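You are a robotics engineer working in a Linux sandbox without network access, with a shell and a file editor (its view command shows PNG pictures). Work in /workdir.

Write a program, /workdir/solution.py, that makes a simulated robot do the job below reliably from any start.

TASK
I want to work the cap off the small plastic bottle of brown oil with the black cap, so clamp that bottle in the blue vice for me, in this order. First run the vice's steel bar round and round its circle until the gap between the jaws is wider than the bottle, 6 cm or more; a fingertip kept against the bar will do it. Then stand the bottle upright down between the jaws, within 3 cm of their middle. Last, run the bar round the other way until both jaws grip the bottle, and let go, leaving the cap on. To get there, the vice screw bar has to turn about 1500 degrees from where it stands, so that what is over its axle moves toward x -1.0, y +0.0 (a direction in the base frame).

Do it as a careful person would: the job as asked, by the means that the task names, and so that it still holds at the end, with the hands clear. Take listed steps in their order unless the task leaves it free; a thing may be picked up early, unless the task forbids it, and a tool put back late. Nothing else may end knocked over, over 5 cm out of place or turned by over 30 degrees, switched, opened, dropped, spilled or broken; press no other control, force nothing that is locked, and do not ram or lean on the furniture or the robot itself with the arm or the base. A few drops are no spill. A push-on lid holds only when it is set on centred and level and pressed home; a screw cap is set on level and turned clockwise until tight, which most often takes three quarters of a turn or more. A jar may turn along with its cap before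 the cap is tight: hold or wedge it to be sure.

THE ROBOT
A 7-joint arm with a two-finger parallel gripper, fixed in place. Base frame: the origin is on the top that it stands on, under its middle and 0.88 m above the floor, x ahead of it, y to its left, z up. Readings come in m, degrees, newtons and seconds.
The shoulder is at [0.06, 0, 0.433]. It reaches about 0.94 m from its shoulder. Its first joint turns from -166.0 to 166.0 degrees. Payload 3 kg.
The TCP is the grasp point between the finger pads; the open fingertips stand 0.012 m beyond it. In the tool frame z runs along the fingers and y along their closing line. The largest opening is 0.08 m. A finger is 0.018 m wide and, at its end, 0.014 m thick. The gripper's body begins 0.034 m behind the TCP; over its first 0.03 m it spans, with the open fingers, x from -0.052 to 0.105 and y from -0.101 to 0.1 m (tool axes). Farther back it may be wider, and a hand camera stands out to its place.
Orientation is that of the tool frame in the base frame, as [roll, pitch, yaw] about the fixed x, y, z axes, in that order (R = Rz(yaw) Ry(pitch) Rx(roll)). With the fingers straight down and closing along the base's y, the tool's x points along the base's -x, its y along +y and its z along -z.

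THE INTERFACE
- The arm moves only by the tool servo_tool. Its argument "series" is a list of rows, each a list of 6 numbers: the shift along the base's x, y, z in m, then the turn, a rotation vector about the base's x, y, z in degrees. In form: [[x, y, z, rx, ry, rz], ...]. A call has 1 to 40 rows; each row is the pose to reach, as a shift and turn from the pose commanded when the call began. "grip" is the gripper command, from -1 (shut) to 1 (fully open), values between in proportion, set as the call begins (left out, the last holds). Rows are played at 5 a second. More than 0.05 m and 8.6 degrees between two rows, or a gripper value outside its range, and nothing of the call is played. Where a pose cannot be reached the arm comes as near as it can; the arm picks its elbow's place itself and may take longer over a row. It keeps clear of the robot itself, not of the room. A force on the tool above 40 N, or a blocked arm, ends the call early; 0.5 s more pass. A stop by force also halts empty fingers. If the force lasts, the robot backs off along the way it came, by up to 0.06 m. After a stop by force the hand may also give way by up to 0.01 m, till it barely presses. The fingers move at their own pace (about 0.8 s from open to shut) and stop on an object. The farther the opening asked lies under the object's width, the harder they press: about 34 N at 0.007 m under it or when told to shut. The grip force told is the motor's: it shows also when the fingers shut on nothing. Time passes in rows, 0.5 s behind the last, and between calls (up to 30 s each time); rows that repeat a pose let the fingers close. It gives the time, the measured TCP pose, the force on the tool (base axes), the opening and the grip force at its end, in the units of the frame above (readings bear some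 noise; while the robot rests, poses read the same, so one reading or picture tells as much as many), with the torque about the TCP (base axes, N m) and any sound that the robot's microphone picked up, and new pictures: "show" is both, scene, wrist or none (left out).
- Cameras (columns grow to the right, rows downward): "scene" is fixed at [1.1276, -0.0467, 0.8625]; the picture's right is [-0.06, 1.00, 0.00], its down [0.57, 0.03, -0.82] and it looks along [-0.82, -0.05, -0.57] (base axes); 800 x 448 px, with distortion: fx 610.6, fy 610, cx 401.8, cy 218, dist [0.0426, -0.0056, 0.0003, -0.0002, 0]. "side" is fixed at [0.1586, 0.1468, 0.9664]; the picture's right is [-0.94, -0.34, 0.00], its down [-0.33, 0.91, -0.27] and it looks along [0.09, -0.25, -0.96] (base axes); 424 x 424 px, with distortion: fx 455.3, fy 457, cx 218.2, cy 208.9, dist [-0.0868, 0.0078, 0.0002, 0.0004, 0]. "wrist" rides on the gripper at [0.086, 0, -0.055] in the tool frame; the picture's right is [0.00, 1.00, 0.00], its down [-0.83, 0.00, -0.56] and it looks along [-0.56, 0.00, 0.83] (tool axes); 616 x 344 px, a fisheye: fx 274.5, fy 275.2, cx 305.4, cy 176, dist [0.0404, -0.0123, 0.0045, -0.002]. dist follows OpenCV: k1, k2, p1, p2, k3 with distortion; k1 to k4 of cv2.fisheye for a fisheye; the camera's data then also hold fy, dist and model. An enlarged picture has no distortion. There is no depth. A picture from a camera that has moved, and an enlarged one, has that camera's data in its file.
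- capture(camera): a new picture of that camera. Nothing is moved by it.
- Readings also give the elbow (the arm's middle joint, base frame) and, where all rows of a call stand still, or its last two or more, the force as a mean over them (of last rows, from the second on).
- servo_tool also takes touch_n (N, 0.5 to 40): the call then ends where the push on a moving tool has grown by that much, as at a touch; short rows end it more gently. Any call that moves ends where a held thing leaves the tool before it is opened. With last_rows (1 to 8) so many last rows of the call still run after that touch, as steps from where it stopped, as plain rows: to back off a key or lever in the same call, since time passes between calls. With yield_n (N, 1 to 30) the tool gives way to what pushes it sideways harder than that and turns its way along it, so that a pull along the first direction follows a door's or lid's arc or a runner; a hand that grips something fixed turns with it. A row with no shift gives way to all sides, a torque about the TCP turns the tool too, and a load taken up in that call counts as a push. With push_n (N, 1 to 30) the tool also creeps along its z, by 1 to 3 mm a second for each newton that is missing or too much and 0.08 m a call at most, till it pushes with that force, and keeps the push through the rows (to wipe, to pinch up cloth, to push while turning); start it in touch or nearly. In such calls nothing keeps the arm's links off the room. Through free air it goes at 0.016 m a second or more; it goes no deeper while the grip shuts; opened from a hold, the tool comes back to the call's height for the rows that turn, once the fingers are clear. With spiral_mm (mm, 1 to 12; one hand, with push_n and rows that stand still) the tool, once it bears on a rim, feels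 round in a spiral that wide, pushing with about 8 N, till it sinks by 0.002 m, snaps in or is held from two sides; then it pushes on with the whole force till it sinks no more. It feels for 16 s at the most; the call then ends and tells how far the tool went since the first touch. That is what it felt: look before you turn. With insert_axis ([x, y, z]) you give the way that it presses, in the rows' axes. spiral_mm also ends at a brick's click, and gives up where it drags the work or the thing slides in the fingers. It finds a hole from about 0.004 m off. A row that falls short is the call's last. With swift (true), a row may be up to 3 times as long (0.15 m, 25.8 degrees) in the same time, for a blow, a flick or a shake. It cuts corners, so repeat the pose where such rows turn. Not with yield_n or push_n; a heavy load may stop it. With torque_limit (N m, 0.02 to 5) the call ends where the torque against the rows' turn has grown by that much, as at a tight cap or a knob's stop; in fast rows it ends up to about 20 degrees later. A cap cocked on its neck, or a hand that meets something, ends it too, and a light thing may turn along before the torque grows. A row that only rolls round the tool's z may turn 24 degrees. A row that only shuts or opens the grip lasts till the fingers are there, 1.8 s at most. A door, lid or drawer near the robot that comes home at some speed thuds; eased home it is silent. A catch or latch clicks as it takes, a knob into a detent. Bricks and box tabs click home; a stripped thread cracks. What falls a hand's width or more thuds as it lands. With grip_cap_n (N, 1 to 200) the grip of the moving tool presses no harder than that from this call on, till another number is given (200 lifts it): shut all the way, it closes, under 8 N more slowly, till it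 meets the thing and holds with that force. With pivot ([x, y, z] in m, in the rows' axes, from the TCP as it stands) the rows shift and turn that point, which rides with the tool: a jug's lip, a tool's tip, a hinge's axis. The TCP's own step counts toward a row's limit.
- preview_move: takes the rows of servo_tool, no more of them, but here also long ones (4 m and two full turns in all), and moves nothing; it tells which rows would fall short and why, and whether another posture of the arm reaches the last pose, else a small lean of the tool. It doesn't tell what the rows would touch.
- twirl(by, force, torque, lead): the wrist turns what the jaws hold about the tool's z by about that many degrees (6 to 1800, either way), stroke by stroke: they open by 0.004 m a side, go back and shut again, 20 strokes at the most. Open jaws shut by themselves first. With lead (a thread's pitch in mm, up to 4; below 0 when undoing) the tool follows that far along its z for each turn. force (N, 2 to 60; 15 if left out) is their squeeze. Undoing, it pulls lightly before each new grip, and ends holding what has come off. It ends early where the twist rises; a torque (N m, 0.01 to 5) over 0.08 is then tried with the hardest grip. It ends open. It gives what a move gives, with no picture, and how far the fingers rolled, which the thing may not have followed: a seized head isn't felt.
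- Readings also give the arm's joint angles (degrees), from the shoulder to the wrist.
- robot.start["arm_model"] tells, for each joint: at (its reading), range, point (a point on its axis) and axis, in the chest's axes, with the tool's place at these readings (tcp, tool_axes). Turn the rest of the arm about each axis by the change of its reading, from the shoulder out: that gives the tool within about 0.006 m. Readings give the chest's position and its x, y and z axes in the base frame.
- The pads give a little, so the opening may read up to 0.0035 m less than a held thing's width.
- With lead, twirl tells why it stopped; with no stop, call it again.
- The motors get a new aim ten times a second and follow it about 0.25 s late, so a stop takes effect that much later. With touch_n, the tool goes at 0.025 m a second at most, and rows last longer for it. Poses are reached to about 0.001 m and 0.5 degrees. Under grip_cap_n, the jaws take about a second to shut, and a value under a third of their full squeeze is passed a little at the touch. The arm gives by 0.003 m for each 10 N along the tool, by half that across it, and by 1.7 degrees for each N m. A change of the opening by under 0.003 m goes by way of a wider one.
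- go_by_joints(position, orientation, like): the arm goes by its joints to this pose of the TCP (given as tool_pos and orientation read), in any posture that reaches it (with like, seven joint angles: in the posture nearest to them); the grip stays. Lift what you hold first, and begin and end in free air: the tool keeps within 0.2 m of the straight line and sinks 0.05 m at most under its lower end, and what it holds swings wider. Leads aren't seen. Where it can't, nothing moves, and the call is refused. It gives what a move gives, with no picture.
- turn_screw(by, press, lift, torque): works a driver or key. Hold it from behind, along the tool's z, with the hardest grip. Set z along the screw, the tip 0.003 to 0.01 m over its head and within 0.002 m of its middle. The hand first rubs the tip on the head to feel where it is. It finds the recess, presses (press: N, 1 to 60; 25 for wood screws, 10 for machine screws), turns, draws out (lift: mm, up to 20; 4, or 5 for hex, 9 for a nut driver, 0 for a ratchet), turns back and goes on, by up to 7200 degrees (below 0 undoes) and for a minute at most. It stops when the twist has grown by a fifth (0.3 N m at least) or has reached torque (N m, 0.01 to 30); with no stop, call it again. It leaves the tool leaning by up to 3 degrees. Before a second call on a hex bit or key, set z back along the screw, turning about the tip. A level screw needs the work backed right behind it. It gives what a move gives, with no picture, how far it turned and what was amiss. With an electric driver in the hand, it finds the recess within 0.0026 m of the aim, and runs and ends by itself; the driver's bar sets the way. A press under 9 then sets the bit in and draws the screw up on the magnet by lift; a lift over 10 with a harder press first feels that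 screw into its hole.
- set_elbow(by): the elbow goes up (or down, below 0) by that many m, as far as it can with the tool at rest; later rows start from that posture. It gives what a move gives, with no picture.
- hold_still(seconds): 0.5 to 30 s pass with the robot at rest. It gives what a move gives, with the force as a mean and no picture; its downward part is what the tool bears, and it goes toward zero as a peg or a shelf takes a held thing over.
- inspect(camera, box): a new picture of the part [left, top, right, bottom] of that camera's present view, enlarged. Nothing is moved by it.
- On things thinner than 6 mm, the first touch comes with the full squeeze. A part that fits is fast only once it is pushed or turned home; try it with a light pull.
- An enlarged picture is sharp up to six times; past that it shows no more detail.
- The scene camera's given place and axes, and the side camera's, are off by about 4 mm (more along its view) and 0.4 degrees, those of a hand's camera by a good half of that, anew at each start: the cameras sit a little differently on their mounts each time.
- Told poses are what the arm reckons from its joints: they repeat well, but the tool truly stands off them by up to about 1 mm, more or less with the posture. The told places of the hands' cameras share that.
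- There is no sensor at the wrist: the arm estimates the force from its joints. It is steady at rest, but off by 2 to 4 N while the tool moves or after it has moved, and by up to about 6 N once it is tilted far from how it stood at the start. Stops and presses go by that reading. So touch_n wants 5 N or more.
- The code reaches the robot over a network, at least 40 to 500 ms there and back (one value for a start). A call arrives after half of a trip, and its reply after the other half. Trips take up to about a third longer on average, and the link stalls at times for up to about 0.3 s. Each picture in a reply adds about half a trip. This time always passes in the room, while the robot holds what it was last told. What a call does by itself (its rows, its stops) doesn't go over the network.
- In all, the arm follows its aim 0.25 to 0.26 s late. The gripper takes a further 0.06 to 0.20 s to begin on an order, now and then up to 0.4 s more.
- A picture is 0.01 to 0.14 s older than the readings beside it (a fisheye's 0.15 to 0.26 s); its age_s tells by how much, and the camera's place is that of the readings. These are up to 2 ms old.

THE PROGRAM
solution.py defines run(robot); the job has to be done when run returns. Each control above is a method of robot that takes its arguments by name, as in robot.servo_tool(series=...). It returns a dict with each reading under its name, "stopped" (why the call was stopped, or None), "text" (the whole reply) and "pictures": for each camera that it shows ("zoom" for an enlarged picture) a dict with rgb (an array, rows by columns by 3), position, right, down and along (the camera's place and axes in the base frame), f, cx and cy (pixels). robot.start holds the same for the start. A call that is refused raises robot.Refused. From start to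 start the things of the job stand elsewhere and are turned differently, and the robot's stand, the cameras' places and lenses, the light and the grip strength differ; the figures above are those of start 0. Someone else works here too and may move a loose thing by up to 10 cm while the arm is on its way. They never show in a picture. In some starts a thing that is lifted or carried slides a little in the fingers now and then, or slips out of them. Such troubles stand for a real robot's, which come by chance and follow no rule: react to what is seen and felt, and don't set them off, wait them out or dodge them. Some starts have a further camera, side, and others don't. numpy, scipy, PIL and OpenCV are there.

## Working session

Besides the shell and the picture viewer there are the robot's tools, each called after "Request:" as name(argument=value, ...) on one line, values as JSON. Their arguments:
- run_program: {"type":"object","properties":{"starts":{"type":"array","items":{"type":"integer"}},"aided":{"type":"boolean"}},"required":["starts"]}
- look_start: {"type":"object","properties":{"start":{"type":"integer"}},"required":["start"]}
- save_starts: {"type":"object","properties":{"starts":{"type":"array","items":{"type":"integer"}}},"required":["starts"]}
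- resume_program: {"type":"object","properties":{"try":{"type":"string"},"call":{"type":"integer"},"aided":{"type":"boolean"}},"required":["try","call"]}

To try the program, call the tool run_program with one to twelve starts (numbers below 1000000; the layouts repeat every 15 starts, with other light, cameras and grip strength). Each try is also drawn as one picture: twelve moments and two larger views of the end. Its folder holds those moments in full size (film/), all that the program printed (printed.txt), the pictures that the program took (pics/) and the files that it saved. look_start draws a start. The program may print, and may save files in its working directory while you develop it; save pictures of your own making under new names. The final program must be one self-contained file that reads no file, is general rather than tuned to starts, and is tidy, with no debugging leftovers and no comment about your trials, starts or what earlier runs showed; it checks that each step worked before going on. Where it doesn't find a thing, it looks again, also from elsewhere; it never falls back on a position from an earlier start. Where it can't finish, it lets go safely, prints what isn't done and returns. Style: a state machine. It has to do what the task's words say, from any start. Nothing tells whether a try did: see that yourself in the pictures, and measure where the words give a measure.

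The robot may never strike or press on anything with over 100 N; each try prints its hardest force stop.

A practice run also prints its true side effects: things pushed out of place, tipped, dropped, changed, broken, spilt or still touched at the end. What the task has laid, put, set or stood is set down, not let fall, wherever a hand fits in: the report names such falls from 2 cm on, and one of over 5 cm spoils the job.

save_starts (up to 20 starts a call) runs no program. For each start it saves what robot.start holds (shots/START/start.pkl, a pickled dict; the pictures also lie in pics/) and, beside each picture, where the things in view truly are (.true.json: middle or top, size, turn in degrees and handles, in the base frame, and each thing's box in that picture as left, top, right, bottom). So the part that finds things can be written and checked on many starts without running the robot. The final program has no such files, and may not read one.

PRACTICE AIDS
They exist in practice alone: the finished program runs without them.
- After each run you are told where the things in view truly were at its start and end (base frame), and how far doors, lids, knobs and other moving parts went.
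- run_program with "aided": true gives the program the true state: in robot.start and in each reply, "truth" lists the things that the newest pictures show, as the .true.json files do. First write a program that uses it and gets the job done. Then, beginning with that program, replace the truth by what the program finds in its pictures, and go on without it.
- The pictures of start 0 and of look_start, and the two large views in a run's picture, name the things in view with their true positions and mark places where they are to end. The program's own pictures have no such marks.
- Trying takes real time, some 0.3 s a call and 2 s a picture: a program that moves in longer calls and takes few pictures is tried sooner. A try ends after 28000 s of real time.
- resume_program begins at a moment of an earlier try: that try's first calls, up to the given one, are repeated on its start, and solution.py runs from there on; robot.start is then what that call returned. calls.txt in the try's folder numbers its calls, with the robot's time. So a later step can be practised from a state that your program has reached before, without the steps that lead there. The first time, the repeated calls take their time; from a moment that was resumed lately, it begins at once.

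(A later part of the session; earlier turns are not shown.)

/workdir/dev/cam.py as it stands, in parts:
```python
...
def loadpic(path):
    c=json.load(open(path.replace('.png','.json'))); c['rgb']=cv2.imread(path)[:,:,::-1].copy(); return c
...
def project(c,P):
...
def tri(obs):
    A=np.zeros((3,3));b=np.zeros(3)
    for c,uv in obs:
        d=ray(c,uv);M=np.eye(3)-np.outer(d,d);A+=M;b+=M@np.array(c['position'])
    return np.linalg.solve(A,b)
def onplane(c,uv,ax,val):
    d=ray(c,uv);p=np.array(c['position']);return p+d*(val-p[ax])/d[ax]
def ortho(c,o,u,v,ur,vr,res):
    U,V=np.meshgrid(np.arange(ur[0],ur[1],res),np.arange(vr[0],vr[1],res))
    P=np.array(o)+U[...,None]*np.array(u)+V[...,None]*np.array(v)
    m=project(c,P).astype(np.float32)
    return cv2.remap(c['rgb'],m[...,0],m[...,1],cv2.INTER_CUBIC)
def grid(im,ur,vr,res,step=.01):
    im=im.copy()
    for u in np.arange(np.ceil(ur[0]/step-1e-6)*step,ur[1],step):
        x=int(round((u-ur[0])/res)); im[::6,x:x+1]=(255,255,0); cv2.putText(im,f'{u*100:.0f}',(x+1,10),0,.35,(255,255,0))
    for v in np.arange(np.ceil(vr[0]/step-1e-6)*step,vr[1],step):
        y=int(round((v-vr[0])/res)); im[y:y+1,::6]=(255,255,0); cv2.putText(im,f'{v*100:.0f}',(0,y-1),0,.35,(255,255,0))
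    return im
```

View /workdir/dev/m.png

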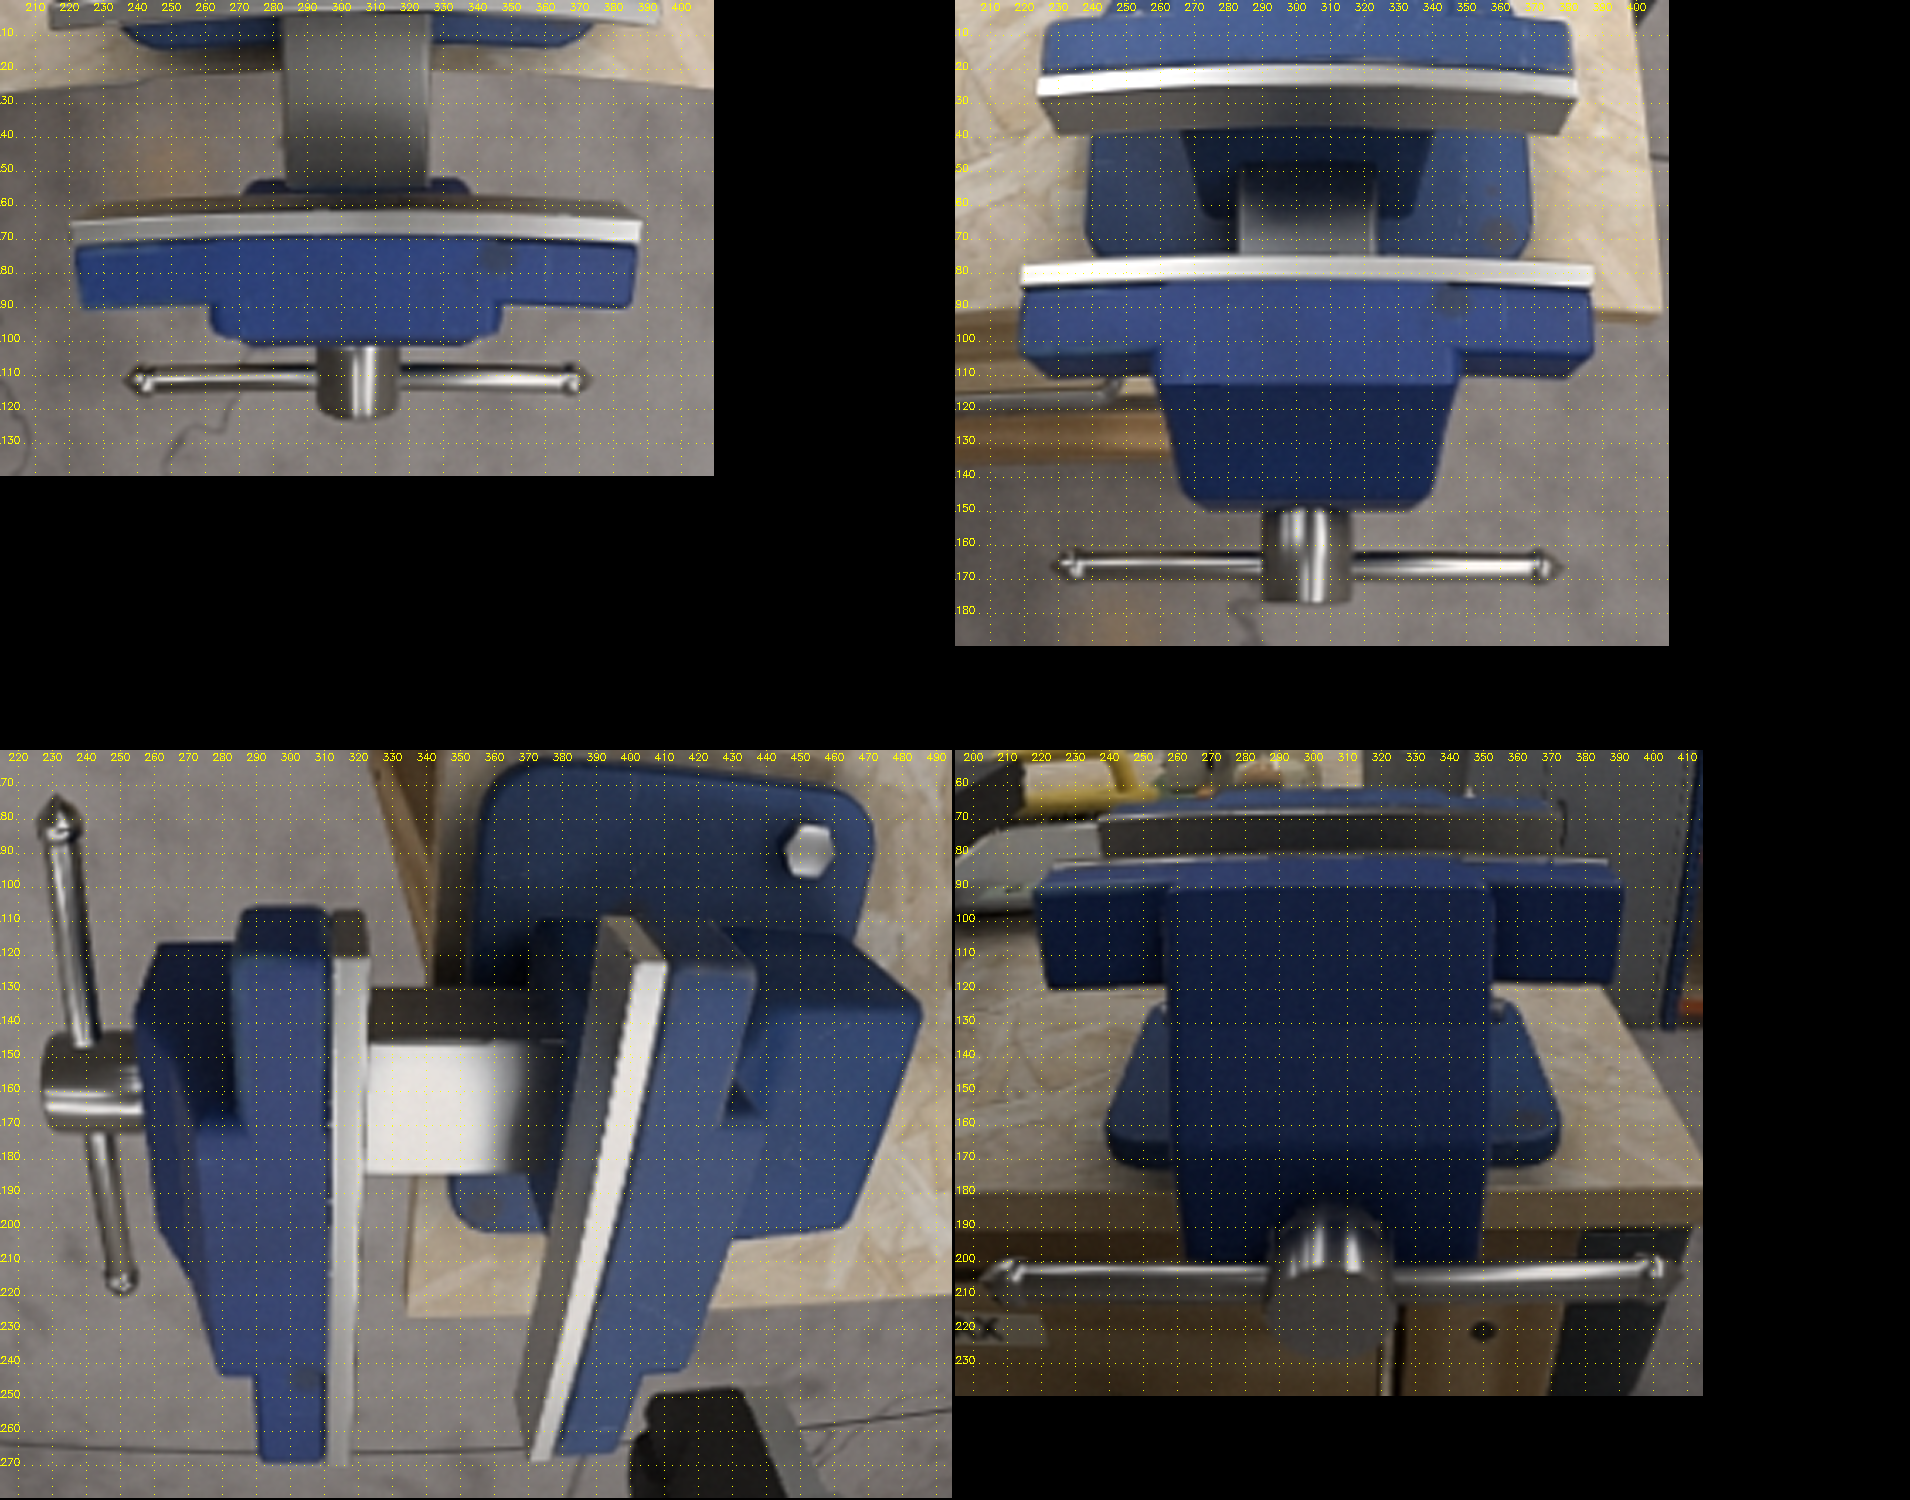

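```bash
cd /workdir; cat > dev/t2.py <<'E'
import sys; sys.path.insert(0,'dev')
from cam import *
np.set_printoptions(precision=4,suppress=True)
L=lambda n:loadpic(f'runs/002_start0/pics/{n}.png')
a,b,c,d=[L(n) for n in ('004_wrist','007_wrist','020_wrist','011_wrist')]
def T(n,*o):
    P=tri(o); print(n,P,[np.round(project(cc,P)-uv,1) for cc,uv in o])
T('mov plate inner -x',(a,(220,66)),(b,(219,78)),(c,(323,121)))
T('mov plate inner +x',(a,(388,65)),(b,(387,78)),(c,(318,270)))
T('fix plate inner -x',(b,(223.5,28)),(c,(401,122)))
T('fix plate inner +x',(b,(383,28)),(c,(370,269)))
T('bar -x tip',(a,(236,112)),(b,(228,166)),(c,(231,73)),(d,(202,206)))
T('bar +x tip',(a,(374,112)),(b,(378,167)),(c,(250,221)),(d,(409,205)))
T('slide',(a,(283,54)),(c,(323,146)))
T('slide',(a,(326,54)),(c,(322,184)))
T('blue outer corner -x',(a,(223,90)),(b,(218,104)),(c,(283,121)),(d,(218,92)))
T('blue outer corner +x',(a,(385,90)),(b,(388,104)),(c,(291,269)),(d,(391,90)))
T('blue mid corner +x',(b,(348,113)),(c,(279,243)))
print('hub',onplane(b,(290,166),2,.046),onplane(b,(316,166),2,.046),onplane(c,(227,156),2,.046),onplane(b,(303,177),2,.046),onplane(b,(303,149),2,.046))
print('bar thick',onplane(b,(270,162),2,.046),onplane(b,(270,169),2,.046))
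z=L('002_zoom')
n=np.array([.317,.087,0])-np.array(z['position']);n[2]=0;n/=np.linalg.norm(n);u=np.cross(n,[0,0,1])
im=z['rgb'].copy()
for h,r in ((0,.028),(.085,.028),(.10,.028),(.115,.028),(.14,.0155),(.146,.0155),(.162,.0155)):
    t=np.linspace(0,6.3,80);P=np.c_[.317+r*np.cos(t),.087+r*np.sin(t),h+0*t]
    q=project(z,P); q+=np.array([416,69])-project(z,[.317,.087,.162])
    cv2.polylines(im,[q.astype(np.int32)],0,(255,255,0))
print(project(z,[.317,.087,.162]))
o1=grid(ortho(b,(0,0,.13),(1,0,0),(0,1,0),(.25,.45),(-.26,-.06),.0003),(.25,.45),(-.26,-.06),.0003)
o=np.zeros((670,1500,3),np.uint8);o[:448,:800]=im;o[:o1.shape[0],800:800+o1.shape[1]]=o1
cv2.imwrite('dev/m.png',o[:,:,::-1])
E
python3 dev/t2.py
```

```text
mov plate inner -x [ 0.2774 -0.1591  0.1263] [array([0.3, 1.2]), array([0. , 0.5]), array([ 2.5, -0.2])]
mov plate inner +x [ 0.4193 -0.1584  0.1255] [array([0.6, 1.2]), array([-0.5,  0.4]), array([ 1.3, -0.2])]
fix plate inner -x [ 0.2775 -0.1117  0.1264] [array([-0.3,  1.5]), array([2.1, 1. ])]
fix plate inner +x [ 0.4189 -0.1112  0.127 ] [array([-0.3,  1.1]), array([0.9, 0.5])]
bar -x tip [ 0.2653 -0.2319  0.0476] [array([0.1, 1. ]), array([-0.4,  1. ]), array([ 2.5, -0.1]), array([ 0.3, -0.2])]
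bar +x tip [ 0.4317 -0.2325  0.0483] [array([0. , 1.8]), array([0.5, 0.8]), array([ 2.3, -0.6]), array([-0.6, -0.2])]
slide [ 0.3257 -0.1579  0.0686] [array([-0.6, -1.7]), array([-2. ,  0.8])]
slide [ 0.3694 -0.1579  0.064 ] [array([-0.8, -2.4]), array([-2.6,  1. ])]
blue outer corner -x [ 0.2777 -0.1818  0.1251] [array([0.9, 2. ]), array([0.2, 0.5]), array([ 4. , -0.7]), array([-0.8, -0.1])]
blue outer corner +x [ 0.4188 -0.1817  0.1253] [array([0.1, 1.9]), array([-0.8,  0.7]), array([2.6, 0.2]), array([0.3, 0.3])]
blue mid corner +x [ 0.3847 -0.1913  0.1248] [array([-0.7,  1.7]), array([1.6, 0.8])]
hub [ 0.3344 -0.2309  0.046 ] [ 0.3626 -0.2308  0.046 ] [ 0.3476 -0.249   0.046 ] [ 0.3486 -0.2428  0.046 ] [ 0.3485 -0.2124  0.046 ]
bar thick [ 0.3126 -0.2265  0.046 ] [ 0.3126 -0.2341  0.046 ]
[423.2366  66.8241]
```

View /workdir/dev/m.png

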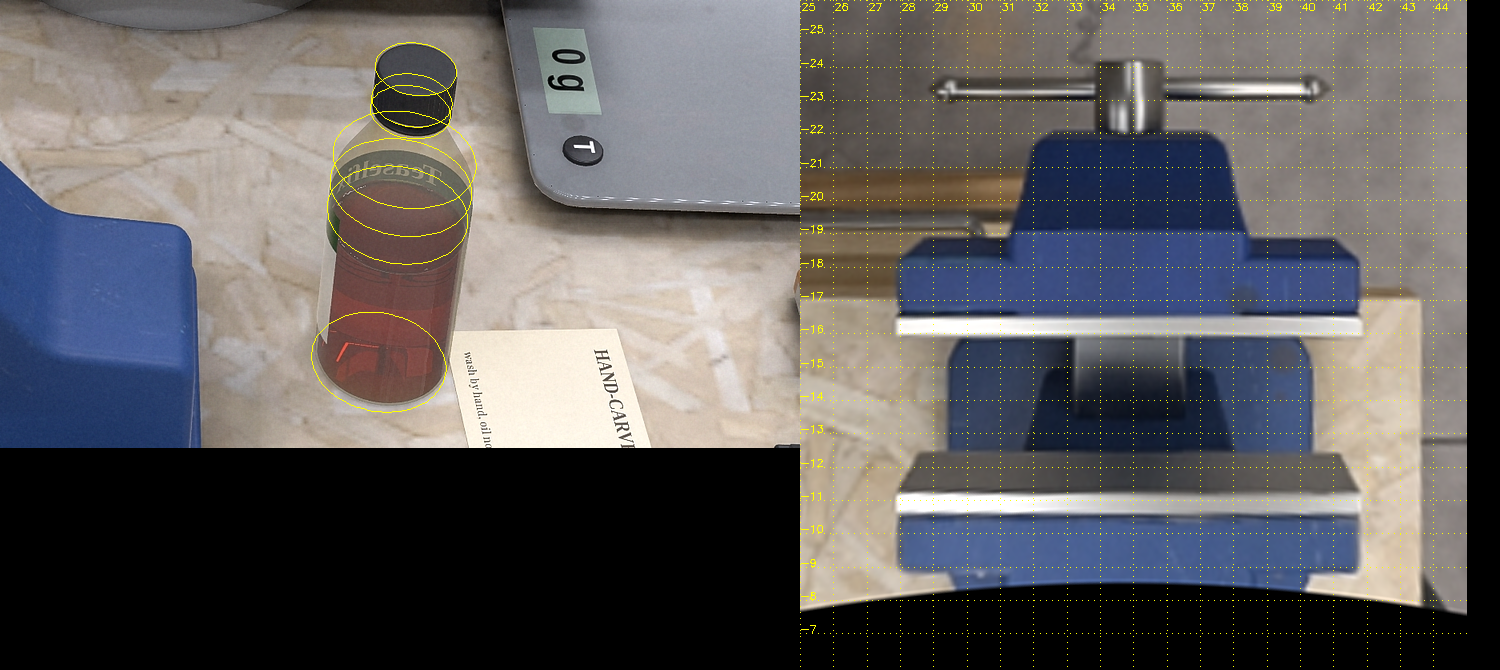

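```bash
cd /workdir; cat > dev/exp_base.py <<'E'
import numpy as np
from scipy.spatial.transform import Rotation as Ro
DOWN=np.diag([-1.,1,-1])
def rot(ax,deg): return Ro.from_euler(ax,deg,degrees=True).as_matrix()
LEAN=rot('y',34)@DOWN
Ry=rot('z',-90)@DOWN
CR=rot('x',90)@Ry
class A:
    def __init__(s,r): s.r=r; s.l=r.start
    @property
    def p(s): return np.array(s.l['tool_pos'])
    @property
    def R(s): return Ro.from_euler('xyz',s.l['orientation'],degrees=True).as_matrix()
    def log(s,n):
        l=s.l; std=('clock','tool_pos','orientation','force','moment','gripper_w','grasp_f','joint','elbow','chest')
        print(n,l['clock'],l['tool_pos'],'F',l['force'],'M',l['moment'],'w',l['gripper_width'],l['grasp_force'],'q',l['joint angles'],l['stopped'],[t for t in l['text'].split('\n') if not t.startswith(std)])
    def go(s,p,R=None,step=.04,**k):
        R=s.R if R is None else R
        d=np.array(p)-s.p; rv=np.degrees(Ro.from_matrix(R@s.R.T).as_rotvec())
        n=int(max(1,np.ceil(np.linalg.norm(d)/step),np.ceil(np.linalg.norm(rv)/7)))
        s.l=s.r.servo_tool(series=[list(np.r_[d,rv]*i/n) for i in range(1,n+1)],**k); s.log('go')
    def path(s,P,**k):
        s.l=s.r.servo_tool(series=[list(np.r_[np.array(p)-s.p,0,0,0]) for p in P],**k); s.log('path')
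    def grip(s,g,**k):
        s.l=s.r.servo_tool(series=[[0]*6],grip=g,**k); s.log('grip')
    def joints(s,p,R,like):
        s.l=s.r.go_by_joints(position=list(p),orientation=list(Ro.from_matrix(R).as_euler('xyz',degrees=True)),like=like); s.log('joints')
    def truth(s,cam='wrist'):
        r=s.r.capture(camera=cam); T={t['name']:t for t in r['truth']}
        print('   T',[(n,T[n]['centre'],T[n].get('now'),T[n].get('tilt')) for n in ('vice screw bar','vice jaw','linseed oil bottle','lid') if n in T]); return T
E
cat dev/exp_base.py - > solution.py <<'E'
def run(robot):
    a=A(robot)
    T={t['name']:t for t in robot.start['truth']}
    x=T['vice jaw']['centre'][0]; b=np.array(T['linseed oil bottle']['centre'])
    a.joints([x+.04,-.08,.36],LEAN,[-12,0,0,130,0,80,-10]); a.truth()
    print(a.l.keys())
    a.go([x+.04,-.135,.25],LEAN); a.truth()
    robot.inspect(camera='wrist',box=[155,70,455,280])
    a.joints([x,-.33,.22],rot('x',50)@Ry,[-60,30,0,115,25,80,20]); a.truth()
    a.go([x,-.32,.12],rot('x',70)@Ry,grip=-1); a.truth()
    r=.057
    def pt(th,turned): return [x+r*np.cos(np.radians(th)),-.232-turned/360*.006,.046+r*np.sin(np.radians(th))]
    a.go(np.array(pt(90,0))+[0,-.05,0],CR); a.truth()
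    a.go(pt(90,0),CR,step=.01,touch_n=8); a.truth()
    th=90
    end=180-13+1620
    while th<end:
        ths=np.minimum(th+15*np.arange(1,28),end); ths=np.unique(ths)
        a.path([pt(t,max(0,t-167)) for t in ths]); th=ths[-1]; print(th); a.truth()
        if a.l['stopped']: return
    a.path([pt(end-8,1620)])
    a.go(a.p+[0,-.05,0]); a.truth()
    a.go([x,-.35,.12],rot('x',70)@Ry); a.truth()
    a.go([x,-.35,.24],rot('x',50)@Ry,grip=1); a.truth()
    a.joints([x+.04,-.147,.25],LEAN,[-20,0,0,130,0,80,-10]); T=a.truth()
    b=np.array(T['linseed oil bottle']['centre'])
    a.go([b[0]+.04,b[1],.28],LEAN); a.truth()
    a.go([b[0],b[1],.205],LEAN); T=a.truth()
    b=np.array(T['linseed oil bottle']['centre'])
    a.go([b[0],b[1],.205],LEAN)
    a.go([b[0],b[1],.152],LEAN,step=.02); a.truth()
    a.grip(-1); a.truth()
    robot.inspect(camera='scene',box=[420,220,580,370])
    a.go([b[0],b[1],.19],LEAN,step=.02); a.truth()
    a.go([b[0],b[1],.295],LEAN,step=.02); a.truth()
    a.go([x,-.147,.295],LEAN,step=.03); a.truth()
    a.go([x,-.147,.21],LEAN,step=.01,touch_n=6); a.truth()
    a.grip(1); a.truth()
    a.go([x,-.147,.30],LEAN); a.truth()
    a.go([x+.04,-.147,.30],LEAN); a.truth()
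    a.joints([x,-.35,.30],rot('x',50)@Ry,[-60,30,0,115,25,80,20]); a.truth()
    a.go([x,-.35,.12],rot('x',70)@Ry,grip=-1); a.truth()
    a.go(np.array(pt(90,1620))+[0,-.05,0],CR); a.truth()
    a.go(pt(90,1620),CR,step=.01,touch_n=8)
    th=90
    for i in range(16):
        ths=th-10*np.arange(1,10)
        a.path([pt(t,1620-max(0,13-t)) for t in ths],touch_n=8); th=ths[-1]; print(th); a.truth()
        if a.l['stopped']: break
    a.l=robot.hold_still(seconds=1); a.log('hold')
    a.truth('scene')
E
```

```text
(no output)
```

Request:
run_program(starts=[0], aided=true)

```text
start 0: the program ran to its end; ended at 153 s after 93 calls; force stops 0; side effects: none; picture: runs/003_start0/film.png
truly, at the start (base frame, m): vice screw bar middle [0.35, -0.23, 0.046], turned to 2700.0 degrees (shut 0.0, open 200.0); linseed oil bottle middle [0.317, 0.087, 0.079], turned -82.0 degrees; vice jaw middle [0.35, -0.155, 0.07], slid to 0.045 (shut 0.0, open 0.08)
truly, at the end (base frame, m): vice screw bar middle [0.35, -0.237, 0.046], turned to 3131.5 degrees (shut 0.0, open 200.0); linseed oil bottle middle [0.351, -0.138, 0.141], turned -78.0 degrees; vice jaw middle [0.35, -0.163, 0.07], slid to 0.0522 (shut 0.0, open 0.08); lid middle [0.351, -0.138, 0.216], turned -78.0 degrees; wax drawer middle [0.177, 0.066, -0.157], slid to 0.0 (shut 0.0, open 0.33); pasteboard care card middle [0.35, 0.155, 0.0], turned 4.0 degrees; bench scale tare button middle [0.205, 0.184, 0.019], slid to -0.0 (shut 0.0, open 0.002)
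truly, parts that move: vice screw bar turns from 0 (shut) to 200 (open) degrees: 2700 at the start, 2700 to 4321.3 on the way, 3131.5 at the end; vice jaw slides from 0 (shut) to 80 (open) mm: 45 at the start, 45 to 72 on the way, 52.2 at the end; bench scale tare button slides from 0 (shut) to 2 (open) mm: -0 at the start, -0 to -0 on the way, -0 at the end; wax drawer slides from 0 (shut) to 330 (open) mm: 0 at the start, 0 to 0 on the way, 0 at the end; dial turns from 0 (shut) to 355 (open) degrees: 0 at the start, 0 to 0 on the way, 0 at the end; ink pad lid turns from 0 (shut) to 180 (open) degrees: 180 at the start, 180 to 180 on the way, 180 at the end
.216], None, 0)]
path 131.2 [0.3496, -0.2451, -0.0116] F [2.5, -3.5, 1.0] M [0.0, 0.05, 0.17] w 0.0 26.5 q [-60.9, 79.4, 2.2, 81.9, 30.8, 105.5, 11.3] None []
-810
   T [('vice screw bar', [0.35, -0.243, 0.046], 3489.2, None), ('vice jaw', [0.35, -0.169, 0.07], 0.0582, None), ('linseed oil bottle', [0.351, -0.138, 0.141], None, 0), ('lid', [0.351, -0.138, 0.216], None, 0)]
path 135.8 [0.2938, -0.2433, 0.0457] F [0.8, -3.0, -1.8] M [0.04, 0.14, 0.18] w 0.0 26.5 q [-62.5, 66.9, -1.2, 98.0, 28.1, 104.2, 6.0] None []
-900
   T [('vice screw bar', [0.35, -0.242, 0.046], 3402.1, None), ('vice jaw', [0.35, -0.167, 0.07], 0.0567, None), ('linseed oil bottle', [0.351, -0.138, 0.141], None, 0), ('lid', [0.351, -0.138, 0.216], None, 0)]
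path 140.5 [0.3491, -0.2425, 0.1035] F [-1.1, -4.8, -2.0] M [-0.05, 0.28, 0.05] w 0.0 25.9 q [-61.0, 59.9, 2.2, 99.9, 31.7, 106.7, 11.9] None []
-990
   T [('vice screw bar', [0.35, -0.24, 0.046], 3310.0, None), ('vice jaw', [0.35, -0.166, 0.07], 0.0552, None), ('linseed oil bottle', [0.351, -0.138, 0.141], None, 0), ('lid', [0.351, -0.138, 0.216], None, 0)]
path 145.2 [0.408, -0.2412, 0.0459] F [1.5, -3.8, -0.5] M [0.0, 0.17, 0.22] w 0.0 27.1 q [-58.2, 72.5, 4.8, 84.6, 34.9, 106.9, 16.5] None []
-1080
   T [('vice screw bar', [0.35, -0.239, 0.046], 3222.8, None), ('vice jaw', [0.35, -0.164, 0.07], 0.0537, None), ('linseed oil bottle', [0.351, -0.138, 0.141], None, 0), ('lid', [0.351, -0.138, 0.216], None, 0)]
path 150.2 [0.3526, -0.2392, -0.0104] F [0.9, -3.6, -1.3] M [0.1, 0.07, 0.16] w 0.0 26.6 q [-60.1, 78.8, 2.0, 83.0, 31.6, 104.9, 11.0] stopped in row 9: the force on the tool changed by as much as was asked; the commanded pose now lies on the row's line, as far along as the tool got ["stopped in row 9: the force on the tool changed by as much as was asked; the commanded pose now lies on the row's line, as far along as the tool got"]
-1170
   T [('vice screw bar', [0.35, -0.237, 0.046], 3131.5, None), ('vice jaw', [0.35, -0.163, 0.07], 0.0522, None), ('linseed oil bottle', [0.351, -0.138, 0.141], None, 0), ('lid', [0.351, -0.138, 0.216], None, 0)]
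hold 152.3 [0.353, -0.2392, -0.0103] F [0.8, -3.9, -0.6] M [0.06, 0.04, 0.17] w 0.0 26.9 q [-60.1, 78.8, 2.0, 83.0, 31.6, 104.9, 10.9] None ['mean force: [0.74, -3.87, -0.73]']
   T [('vice screw bar', [0.35, -0.237, 0.046], 3131.5, None), ('vice jaw', [0.35, -0.163, 0.07], 0.0522, None), ('linseed oil bottle', [0.351, -0.138, 0.141], None, 0), ('lid', [0.351, -0.138, 0.216], None, 0)]
```

```bash
cd /workdir; cut -c1-260 runs/003_start0/printed.txt; ls runs/003_start0/pics | grep png | tr '\n' ' '
```

```text
joints 2.2 [0.3904, -0.0792, 0.3603] F [0.3, -0.7, -0.1] M [0.12, -0.03, -0.07] w 0.08 0.1 q [-11.4, -9.5, 1.3, 138.5, -5.8, 84.5, -8.0] None []
   T [('vice screw bar', [0.35, -0.23, 0.046], 2700.0, None), ('vice jaw', [0.35, -0.155, 0.07], 0.045, None), ('linseed oil bottle', [0.317, 0.087, 0.079], None, 0), ('lid', [0.317, 0.087, 0.154], None, 0)]
dict_keys(['stopped', 'text', 'clock', 'tool_pos', 'orientation', 'force', 'moment', 'gripper_width', 'grasp_force', 'joint angles', 'elbow', 'chest position', 'chest axes', 'truth', 'pictures'])
go 4.4 [0.389, -0.1356, 0.2493] F [-1.0, 0.4, 0.2] M [-0.06, 0.0, -0.07] w 0.08 0.1 q [-15.0, 4.7, -2.8, 141.2, -10.1, 67.0, -10.8] None []
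   T [('vice screw bar', [0.35, -0.23, 0.046], 2700.0, None), ('vice jaw', [0.35, -0.155, 0.07], 0.045, None), ('linseed oil bottle', [0.317, 0.087, 0.079], None, 0), ('lid', [0.317, 0.087, 0.154], None, 0)]
joints 7.3 [0.3495, -0.33, 0.2196] F [-0.3, -1.4, 0.7] M [0.08, 0.1, -0.05] w 0.08 0.1 q [-61.8, 26.6, 3.0, 117.4, 22.6, 82.0, 18.7] None []
   T [('vice screw bar', [0.35, -0.23, 0.046], 2700.0, None), ('vice jaw', [0.35, -0.155, 0.07], 0.045, None), ('linseed oil bottle', [0.317, 0.087, 0.079], None, 0), ('lid', [0.317, 0.087, 0.154], None, 0)]
go 9.0 [0.3504, -0.3201, 0.1209] F [1.3, -2.6, 0.4] M [-0.04, 0.05, 0.26] w 0.0 26.9 q [-64.4, 50.9, 3.8, 100.4, 25.0, 94.5, 15.5] None []
   T [('vice screw bar', [0.35, -0.23, 0.046], 2700.0, None), ('vice jaw', [0.35, -0.155, 0.07], 0.045, None), ('linseed oil bottle', [0.317, 0.087, 0.079], None, 0), ('lid', [0.317, 0.087, 0.154], None, 0)]
go 10.7 [0.3499, -0.2824, 0.1029] F [0.9, -3.4, 0.0] M [-0.09, 0.23, 0.14] w 0.0 26.3 q [-67.0, 63.5, 6.4, 91.7, 27.4, 109.5, 16.1] None []
   T [('vice screw bar', [0.35, -0.23, 0.046], 2700.0, None), ('vice jaw', [0.35, -0.155, 0.07], 0.045, None), ('linseed oil bottle', [0.317, 0.087, 0.079], None, 0), ('lid', [0.317, 0.087, 0.154], None, 0)]
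go 13.8 [0.3499, -0.2317, 0.1027] F [1.1, -3.9, -0.8] M [-0.01, 0.19, 0.03] w 0.0 26.4 q [-66.1, 59.3, 8.1, 102.6, 28.5, 102.9, 15.0] None []
   T [('vice screw bar', [0.35, -0.23, 0.046], 2700.0, None), ('vice jaw', [0.35, -0.155, 0.07], 0.045, None), ('linseed oil bottle', [0.317, 0.087, 0.079], None, 0), ('lid', [0.317, 0.087, 0.154], None, 0)]
path 20.3 [0.3097, -0.2375, 0.0868] F [2.1, -3.3, 0.6] M [-0.15, 0.15, 0.25] w 0.0 26.1 q [-68.4, 60.5, 6.2, 103.7, 25.3, 102.4, 11.9] None []
495
   T [('vice screw bar', [0.35, -0.236, 0.046], 3033.4, None), ('vice jaw', [0.35, -0.161, 0.07], 0.0506, None), ('linseed oil bottle', [0.317, 0.087, 0.079], None, 0), ('lid', [0.317, 0.087, 0.154], None, 0)]
path 27.0 [0.2926, -0.2437, 0.0456] F [-0.2, -4.5, 0.1] M [0.03, 0.06, 0.29] w 0.0 26.6 q [-69.9, 67.0, 5.8, 98.6, 22.8, 101.6, 10.8] None []
900
   T [('vice screw bar', [0.35, -0.242, 0.046], 3437.8, None), ('vice jaw', [0.35, -0.168, 0.07], 0.0573, None), ('linseed oil bottle', [0.317, 0.087, 0.079], None, 0), ('lid', [0.317, 0.087, 0.154], None, 0)]
path 33.4 [0.3097, -0.2512, 0.0057] F [-1.0, -4.5, 0.2] M [-0.01, 0.05, -0.01] w 0.0 26.4 q [-70.0, 75.1, 7.3, 89.0, 22.3, 102.3, 12.8] None []
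1305
   T [('vice screw bar', [0.35, -0.249, 0.046], 3846.3, None), ('vice jaw', [0.35, -0.175, 0.07], 0.0641, None), ('linseed oil bottle', [0.317, 0.087, 0.079], None, 0), ('lid', [0.317, 0.087, 0.154], None, 0)]
path 40.1 [0.3499, -0.2577, -0.0115] F [-1.8, -3.2, 0.9] M [0.0, 0.0, 0.05] w 0.0 26.0 q [-68.8, 81.1, 10.1, 79.5, 23.2, 104.3, 17.0] None []
1710
   T [('vice screw bar', [0.35, -0.256, 0.046], 4251.3, None), ('vice jaw', [0.35, -0.181, 0.07], 0.0709, None), ('linseed oil bottle', [0.317, 0.087, 0.079], None, 0), ('lid', [0.317, 0.087, 0.154], None, 0)]
path 42.4 [0.4063, -0.2589, 0.0333] F [1.1, -4.1, -2.6] M [-0.05, 0.2, 0.02] w 0.0 26.9 q [-66.3, 77.1, 12.9, 79.4, 27.1, 105.8, 22.1] None []
1787
   T [('vice screw bar', [0.35, -0.257, 0.046], 4321.3, None), ('vice jaw', [0.35, -0.182, 0.07], 0.072, None), ('linseed oil bottle', [0.317, 0.087, 0.079], None, 0), ('lid', [0.317, 0.087, 0.154], None, 0)]
path 43.6 [0.403, -0.2591, 0.0258] F [1.8, -3.1, -0.4] M [-0.11, 0.08, 0.16] w 0.0 26.4 q [-66.3, 78.2, 12.7, 78.4, 26.8, 105.9, 21.8] None []
go 44.8 [0.4025, -0.3096, 0.0255] F [0.6, -3.3, 0.2] M [-0.05, 0.19, 0.14] w 0.0 27.3 q [-67.1, 84.9, 12.0, 63.0, 25.9, 114.5, 24.7] None []
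   T [('vice screw bar', [0.35, -0.257, 0.046], 4321.3, None), ('vice jaw', [0.35, -0.182, 0.07], 0.072, None), ('linseed oil bottle', [0.317, 0.087, 0.079], None, 0), ('lid', [0.317, 0.087, 0.154], None, 0)]
go 46.6 [0.3509, -0.3497, 0.1203] F [0.5, -2.2, 0.6] M [0.05, 0.16, 0.11] w 0.0 27.0 q [-69.6, 54.6, 8.1, 93.6, 21.2, 97.1, 18.5] None []
   T [('vice screw bar', [0.35, -0.257, 0.046], 4321.3, None), ('vice jaw', [0.35, -0.182, 0.07], 0.072, None), ('linseed oil bottle', [0.317, 0.087, 0.079], None, 0), ('lid', [0.317, 0.087, 0.154], None, 0)]
go 48.3 [0.3495, -0.3495, 0.2396] F [1.9, -1.7, -0.3] M [-0.1, 0.18, 0.18] w 0.08 0.2 q [-66.1, 26.7, 6.5, 113.7, 20.1, 85.3, 20.8] None []
   T [('vice screw bar', [0.35, -0.257, 0.046], 4321.3, None), ('vice jaw', [0.35, -0.182, 0.07], 0.072, None), ('linseed oil bottle', [0.317, 0.087, 0.079], None, 0), ('lid', [0.317, 0.087, 0.154], None, 0)]
joints 50.7 [0.39, -0.147, 0.2497] F [0.0, -1.0, 0.2] M [-0.01, -0.19, -0.09] w 0.08 0.0 q [-28.6, 5.3, 9.6, 140.4, -12.5, 67.3, -10.8] None []
   T [('vice screw bar', [0.35, -0.257, 0.046], 4321.3, None), ('vice jaw', [0.35, -0.182, 0.07], 0.072, None), ('linseed oil bottle', [0.317, 0.087, 0.079], None, 0), ('lid', [0.317, 0.087, 0.154], None, 0)]
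go 52.9 [0.3566, 0.087, 0.2805] F [-1.1, -1.0, -0.2] M [0.17, -0.14, -0.08] w 0.08 0.1 q [-11.4, -6.5, 24.1, 148.5, 9.4, 71.2, 6.1] None []
   T [('vice screw bar', [0.35, -0.257, 0.046], 4321.3, None), ('vice jaw', [0.35, -0.182, 0.07], 0.072, None), ('linseed oil bottle', [0.317, 0.087, 0.079], None, 0), ('lid', [0.317, 0.087, 0.154], None, 0)]
go 54.6 [0.3176, 0.0866, 0.2051] F [-0.4, 0.1, 1.2] M [-0.1, -0.16, 0.01] w 0.08 0.0 q [-10.5, 0.8, 24.5, 156.6, 9.5, 56.3, 6.4] None []
   T [('vice screw bar', [0.35, -0.257, 0.046], 4321.3, None), ('vice jaw', [0.35, -0.182, 0.07], 0.072, None), ('linseed oil bottle', [0.317, 0.087, 0.079], None, 0), ('lid', [0.317, 0.087, 0.154], None, 0)]
go 55.9 [0.3166, 0.0871, 0.2048] F [-0.3, -0.8, 1.4] M [0.07, -0.12, -0.02] w 0.08 0.1 q [-10.3, 0.7, 24.6, 156.7, 9.2, 56.2, 7.0] None []
go 57.3 [0.3169, 0.0874, 0.1517] F [-0.3, -0.2, 0.3] M [-0.01, -0.04, 0.03] w 0.08 0.2 q [-9.8, 12.2, 22.8, 155.6, 4.1, 46.5, 10.2] None []
   T [('vice screw bar', [0.35, -0.257, 0.046], 4321.3, None), ('vice jaw', [0.35, -0.182, 0.07], 0.072, None), ('linseed oil bottle', [0.317, 0.087, 0.079], None, 0), ('lid', [0.317, 0.087, 0.154], None, 0)]
grip 59.2 [0.3166, 0.0874, 0.1519] F [-0.2, -0.4, 0.4] M [-0.05, 0.01, 0.04] w 0.0298 33.8 q [-9.8, 12.1, 22.8, 155.8, 4.2, 46.4, 10.2] None ['mean force: [-0.03, -0.48, 0.2]']
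   T [('vice screw bar', [0.35, -0.257, 0.046], 4321.3, None), ('vice jaw', [0.35, -0.182, 0.07], 0.072, None), ('linseed oil bottle', [0.317, 0.087, 0.079], None, 0), ('lid', [0.317, 0.088, 0.154], None, 0)]
go 61.0 [0.3173, 0.0871, 0.1902] F [-1.4, 0.6, -2.0] M [-0.13, -0.12, 0.05] w 0.0298 34.2 q [-10.1, 3.7, 24.2, 156.7, 8.1, 53.1, 7.8] None []
   T [('vice screw bar', [0.35, -0.257, 0.046], 4321.3, None), ('vice jaw', [0.35, -0.182, 0.07], 0.072, None), ('linseed oil bottle', [0.318, 0.087, 0.117], None, 0), ('lid', [0.318, 0.088, 0.192], None, 0)]
go 63.4 [0.3169, 0.0875, 0.2948] F [-1.4, 0.0, -3.0] M [0.09, -0.09, -0.05] w 0.0298 34.3 q [-8.6, -15.6, 22.9, 154.8, 13.1, 73.6, 4.3] None []
   T [('vice screw bar', [0.35, -0.257, 0.046], 4321.3, None), ('vice jaw', [0.35, -0.182, 0.07], 0.072, None), ('linseed oil bottle', [0.317, 0.087, 0.222], None, 0), ('lid', [0.317, 0.088, 0.296], None, 0)]
go 66.1 [0.3504, -0.1483, 0.2945] F [-0.9, 0.1, -1.0] M [-0.04, 0.02, 0.0] w 0.0298 34.0 q [-26.0, -6.0, 5.1, 146.2, -11.5, 72.3, -14.5] None []
   T [('vice screw bar', [0.35, -0.257, 0.046], 4321.3, None), ('vice jaw', [0.35, -0.182, 0.07], 0.072, None), ('linseed oil bottle', [0.351, -0.148, 0.222], None, 0), ('lid', [0.351, -0.148, 0.297], None, 0)]
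go 70.8 [0.3499, -0.1464, 0.2136] F [-1.7, -0.2, 0.5] M [0.2, -0.07, 0.08] w 0.0298 34.0 q [-25.8, 5.5, 4.5, 147.8, -14.0, 59.6, -10.8] stopped in row 9: the force on the tool changed by as much as was asked; the commanded pose now lies on the row's line, as f
   T [('vice screw bar', [0.35, -0.257, 0.046], 4321.3, None), ('vice jaw', [0.35, -0.182, 0.07], 0.072, None), ('linseed oil bottle', [0.35, -0.146, 0.141], None, 0), ('lid', [0.35, -0.146, 0.216], None, 0)]
grip 72.5 [0.3497, -0.1466, 0.2136] F [-2.4, -0.4, 0.0] M [0.16, -0.21, 0.02] w 0.08 0.1 q [-25.8, 5.7, 4.5, 147.6, -14.1, 60.0, -10.7] None ['mean force: [-2.17, -0.49, 0.15]']
   T [('vice screw bar', [0.35, -0.257, 0.046], 4321.3, None), ('vice jaw', [0.35, -0.182, 0.07], 0.072, None), ('linseed oil bottle', [0.35, -0.146, 0.141], None, 0), ('lid', [0.35, -0.146, 0.216], None, 0)]
go 74.3 [0.3501, -0.1471, 0.3004] F [-1.0, -0.6, -1.6] M [-0.04, 0.0, 0.05] w 0.08 0.1 q [-25.0, -7.0, 4.4, 146.2, -11.4, 73.1, -14.6] None []
   T [('vice screw bar', [0.35, -0.257, 0.046], 4321.3, None), ('vice jaw', [0.35, -0.182, 0.07], 0.072, None), ('linseed oil bottle', [0.35, -0.146, 0.141], None, 0), ('lid', [0.35, -0.146, 0.216], None, 0)]
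go 75.6 [0.3902, -0.1467, 0.2996] F [-1.6, -0.9, -0.8] M [0.06, -0.06, -0.13] w 0.08 0.0 q [-24.0, -0.8, 5.4, 139.0, -10.9, 74.7, -12.3] None []
   T [('vice screw bar', [0.35, -0.257, 0.046], 4321.3, None), ('vice jaw', [0.35, -0.182, 0.07], 0.072, None), ('linseed oil bottle', [0.35, -0.146, 0.141], None, 0), ('lid', [0.35, -0.146, 0.216], None, 0)]
joints 78.1 [0.3496, -0.3503, 0.2998] F [1.3, -2.0, 0.5] M [0.07, 0.17, 0.26] w 0.08 0.0 q [-58.7, 20.6, -1.9, 112.7, 22.6, 92.7, 20.7] None []
   T [('vice screw bar', [0.35, -0.257, 0.046], 4321.3, None), ('vice jaw', [0.35, -0.182, 0.07], 0.072, None), ('linseed oil bottle', [0.35, -0.146, 0.141], None, 0), ('lid', [0.35, -0.146, 0.216], None, 0)]
go 80.2 [0.3504, -0.3496, 0.1203] F [0.6, -2.6, -0.2] M [-0.01, 0.06, 0.16] w 0.0 26.0 q [-62.1, 54.4, -0.4, 93.0, 26.4, 99.5, 14.0] None []
   T [('vice screw bar', [0.35, -0.257, 0.046], 4321.3, None), ('vice jaw', [0.35, -0.182, 0.07], 0.072, None), ('linseed oil bottle', [0.35, -0.146, 0.141], None, 0), ('lid', [0.35, -0.146, 0.216], None, 0)]
go 81.8 [0.3496, -0.3094, 0.1038] F [0.8, -3.4, -1.7] M [0.06, 0.08, 0.17] w 0.0 26.8 q [-65.6, 66.0, 3.6, 85.2, 28.3, 113.9, 16.7] None []
   T [('vice screw bar', [0.35, -0.257, 0.046], 4321.3, None), ('vice jaw', [0.35, -0.182, 0.07], 0.072, None), ('linseed oil bottle', [0.35, -0.146, 0.141], None, 0), ('lid', [0.35, -0.146, 0.216], None, 0)]
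go 84.9 [0.3502, -0.2588, 0.1021] F [1.1, -3.2, -1.3] M [0.03, 0.21, 0.08] w 0.0 26.8 q [-63.9, 61.7, 4.3, 96.4, 29.8, 107.8, 13.9] None []
path 89.2 [0.4068, -0.2586, 0.046] F [0.5, -4.3, 1.3] M [-0.21, 0.16, 0.21] w 0.0 26.3 q [-60.8, 74.3, 6.5, 80.8, 32.7, 108.4, 18.5] None []
0
   T [('vice screw bar', [0.35, -0.257, 0.046], 4302.7, None), ('vice jaw', [0.35, -0.182, 0.07], 0.0717, None), ('linseed oil bottle', [0.35, -0.146, 0.141], None, 0), ('lid', [0.35, -0.146, 0.216], None, 0)]
path 93.9 [0.3509, -0.257, -0.0112] F [3.1, -3.9, -0.1] M [0.05, 0.12, 0.2] w 0.0 26.3 q [-62.7, 80.6, 3.6, 78.9, 29.3, 106.7, 12.9] None []
-90
   T [('vice screw bar', [0.35, -0.255, 0.046], 4210.3, None), ('vice jaw', [0.35, -0.181, 0.07], 0.0702, None), ('linseed oil bottle', [0.35, -0.144, 0.141], None, 0), ('lid', [0.35, -0.144, 0.216], None, 0)]
path 98.6 [0.2914, -0.2563, 0.0466] F [1.3, -3.7, -1.5] M [0.13, 0.18, 0.06] w 0.0 26.3 q [-65.6, 67.6, 1.0, 95.7, 25.8, 104.9, 7.8] None []
-180
   T [('vice screw bar', [0.35, -0.254, 0.046], 4121.9, None), ('vice jaw', [0.35, -0.179, 0.07], 0.0687, None), ('linseed oil bottle', [0.35, -0.143, 0.141], None, 0), ('lid', [0.35, -0.143, 0.216], None, 0)]
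path 103.3 [0.3513, -0.254, 0.1028] F [-1.1, -4.6, -0.3] M [-0.16, 0.0, 0.15] w 0.0 26.3 q [-62.8, 61.1, 3.5, 97.3, 30.5, 107.6, 13.3] None []
-270
   T [('vice screw bar', [0.35, -0.252, 0.046], 4027.5, None), ('vice jaw', [0.35, -0.178, 0.07], 0.0671, None), ('linseed oil bottle', [0.35, -0.141, 0.141], None, 0), ('lid', [0.35, -0.141, 0.216], None, 0)]
path 107.9 [0.407, -0.2526, 0.0458] F [1.4, -2.7, 1.7] M [-0.25, -0.02, 0.04] w 0.0 26.5 q [-59.9, 73.7, 5.8, 82.1, 33.5, 107.9, 17.7] None []
-360
   T [('vice screw bar', [0.35, -0.251, 0.046], 3942.4, None), ('vice jaw', [0.35, -0.176, 0.07], 0.0657, None), ('linseed oil bottle', [0.35, -0.14, 0.141], None, 0), ('lid', [0.35, -0.14, 0.216], None, 0)]
path 112.6 [0.3499, -0.2515, -0.0108] F [2.9, -2.9, -1.0] M [-0.03, 0.18, 0.08] w 0.0 26.4 q [-61.9, 79.8, 2.9, 80.5, 30.0, 106.1, 12.0] None []
-450
   T [('vice screw bar', [0.35, -0.249, 0.046], 3849.3, None), ('vice jaw', [0.35, -0.175, 0.07], 0.0642, None), ('linseed oil bottle', [0.35, -0.139, 0.141], None, 0), ('lid', [0.35, -0.139, 0.216], None, 0)]
path 117.2 [0.2922, -0.2501, 0.0456] F [0.9, -4.5, -0.2] M [-0.15, 0.19, 0.09] w 0.0 27.0 q [-63.6, 67.3, -0.6, 96.7, 27.2, 104.8, 6.6] None []
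-540
   T [('vice screw bar', [0.35, -0.248, 0.046], 3762.6, None), ('vice jaw', [0.35, -0.173, 0.07], 0.0627, None), ('linseed oil bottle', [0.35, -0.139, 0.141], None, 0), ('lid', [0.351, -0.139, 0.216], None, 0)]
path 121.9 [0.3508, -0.2479, 0.1038] F [-0.4, -3.4, -0.8] M [-0.03, 0.17, 0.05] w 0.0 26.2 q [-61.7, 60.4, 2.7, 98.7, 31.3, 107.2, 12.6] None []
-630
   T [('vice screw bar', [0.35, -0.246, 0.046], 3668.2, None), ('vice jaw', [0.35, -0.172, 0.07], 0.0611, None), ('linseed oil bottle', [0.351, -0.139, 0.141], None, 0), ('lid', [0.351, -0.139, 0.216], None, 0)]
path 126.5 [0.407, -0.2474, 0.0459] F [1.1, -4.1, 1.1] M [-0.11, 0.11, 0.21] w 0.0 26.1 q [-59.0, 73.1, 5.1, 83.3, 34.3, 107.5, 17.0] None []
-720
   T [('vice screw bar', [0.35, -0.245, 0.046], 3582.6, None), ('vice jaw', [0.35, -0.17, 0.07], 0.0597, None), ('linseed oil bottle', [0.351, -0.139, 0.141], None, 0), ('lid', [0.351, -0.139, 0.216], None, 0)]
path 131.2 [0.3496, -0.2451, -0.0116] F [2.5, -3.5, 1.0] M [0.0, 0.05, 0.17] w 0.0 26.5 q [-60.9, 79.4, 2.2, 81.9, 30.8, 105.5, 11.3] None []
-810
   T [('vice screw bar', [0.35, -0.243, 0.046], 3489.2, None), ('vice jaw', [0.35, -0.169, 0.07], 0.0582, None), ('linseed oil bottle', [0.351, -0.138, 0.141], None, 0), ('lid', [0.351, -0.138, 0.216], None, 0)]
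path 135.8 [0.2938, -0.2433, 0.0457] F [0.8, -3.0, -1.8] M [0.04, 0.14, 0.18] w 0.0 26.5 q [-62.5, 66.9, -1.2, 98.0, 28.1, 104.2, 6.0] None []
-900
   T [('vice screw bar', [0.35, -0.242, 0.046], 3402.1, None), ('vice jaw', [0.35, -0.167, 0.07], 0.0567, None), ('linseed oil bottle', [0.351, -0.138, 0.141], None, 0), ('lid', [0.351, -0.138, 0.216], None, 0)]
path 140.5 [0.3491, -0.2425, 0.1035] F [-1.1, -4.8, -2.0] M [-0.05, 0.28, 0.05] w 0.0 25.9 q [-61.0, 59.9, 2.2, 99.9, 31.7, 106.7, 11.9] None []
-990
   T [('vice screw bar', [0.35, -0.24, 0.046], 3310.0, None), ('vice jaw', [0.35, -0.166, 0.07], 0.0552, None), ('linseed oil bottle', [0.351, -0.138, 0.141], None, 0), ('lid', [0.351, -0.138, 0.216], None, 0)]
path 145.2 [0.408, -0.2412, 0.0459] F [1.5, -3.8, -0.5] M [0.0, 0.17, 0.22] w 0.0 27.1 q [-58.2, 72.5, 4.8, 84.6, 34.9, 106.9, 16.5] None []
-1080
   T [('vice screw bar', [0.35, -0.239, 0.046], 3222.8, None), ('vice jaw', [0.35, -0.164, 0.07], 0.0537, None), ('linseed oil bottle', [0.351, -0.138, 0.141], None, 0), ('lid', [0.351, -0.138, 0.216], None, 0)]
path 150.2 [0.3526, -0.2392, -0.0104] F [0.9, -3.6, -1.3] M [0.1, 0.07, 0.16] w 0.0 26.6 q [-60.1, 78.8, 2.0, 83.0, 31.6, 104.9, 11.0] stopped in row 9: the force on the tool changed by as much as was asked; the commanded pose now lies on the row's line, as fa
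-1170
   T [('vice screw bar', [0.35, -0.237, 0.046], 3131.5, None), ('vice jaw', [0.35, -0.163, 0.07], 0.0522, None), ('linseed oil bottle', [0.351, -0.138, 0.141], None, 0), ('lid', [0.351, -0.138, 0.216], None, 0)]
hold 152.3 [0.353, -0.2392, -0.0103] F [0.8, -3.9, -0.6] M [0.06, 0.04, 0.17] w 0.0 26.9 q [-60.1, 78.8, 2.0, 83.0, 31.6, 104.9, 10.9] None ['mean force: [0.74, -3.87, -0.73]']
   T [('vice screw bar', [0.35, -0.237, 0.046], 3131.5, None), ('vice jaw', [0.35, -0.163, 0.07], 0.0522, None), ('linseed oil bottle', [0.351, -0.138, 0.141], None, 0), ('lid', [0.351, -0.138, 0.216], None, 0)]
000_scene.png 000_side.png 000_wrist.png 002_wrist.png 004_wrist.png 005_zoom.png 008_wrist.png 010_wrist.png 012_wrist.png 015_wrist.png 018_wrist.png 021_wrist.png 024_wrist.png 027_wrist.png 029_wrist.png 032_wrist.png 035_wrist.png 037_wrist.png 039_wrist.png 042_wrist.png 044_wrist.png 047_wrist.png 050_wrist.png 051_zoom.png 053_wrist.png 055_wrist.png 058_wrist.png 060_wrist.png 063_wrist.png 065_wrist.png 067_wrist.png 070_wrist.png 072_wrist.png 074_wrist.png 078_wrist.png 081_wrist.png 083_wrist.png 086_wrist.png 088_wrist.png 091_wrist.png 093_wrist.png 096_wrist.png 098_wrist.png 101_wrist.png 103_wrist.png 106_wrist.png 108_wrist.png 111_wrist.png 113_scene.png 
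```

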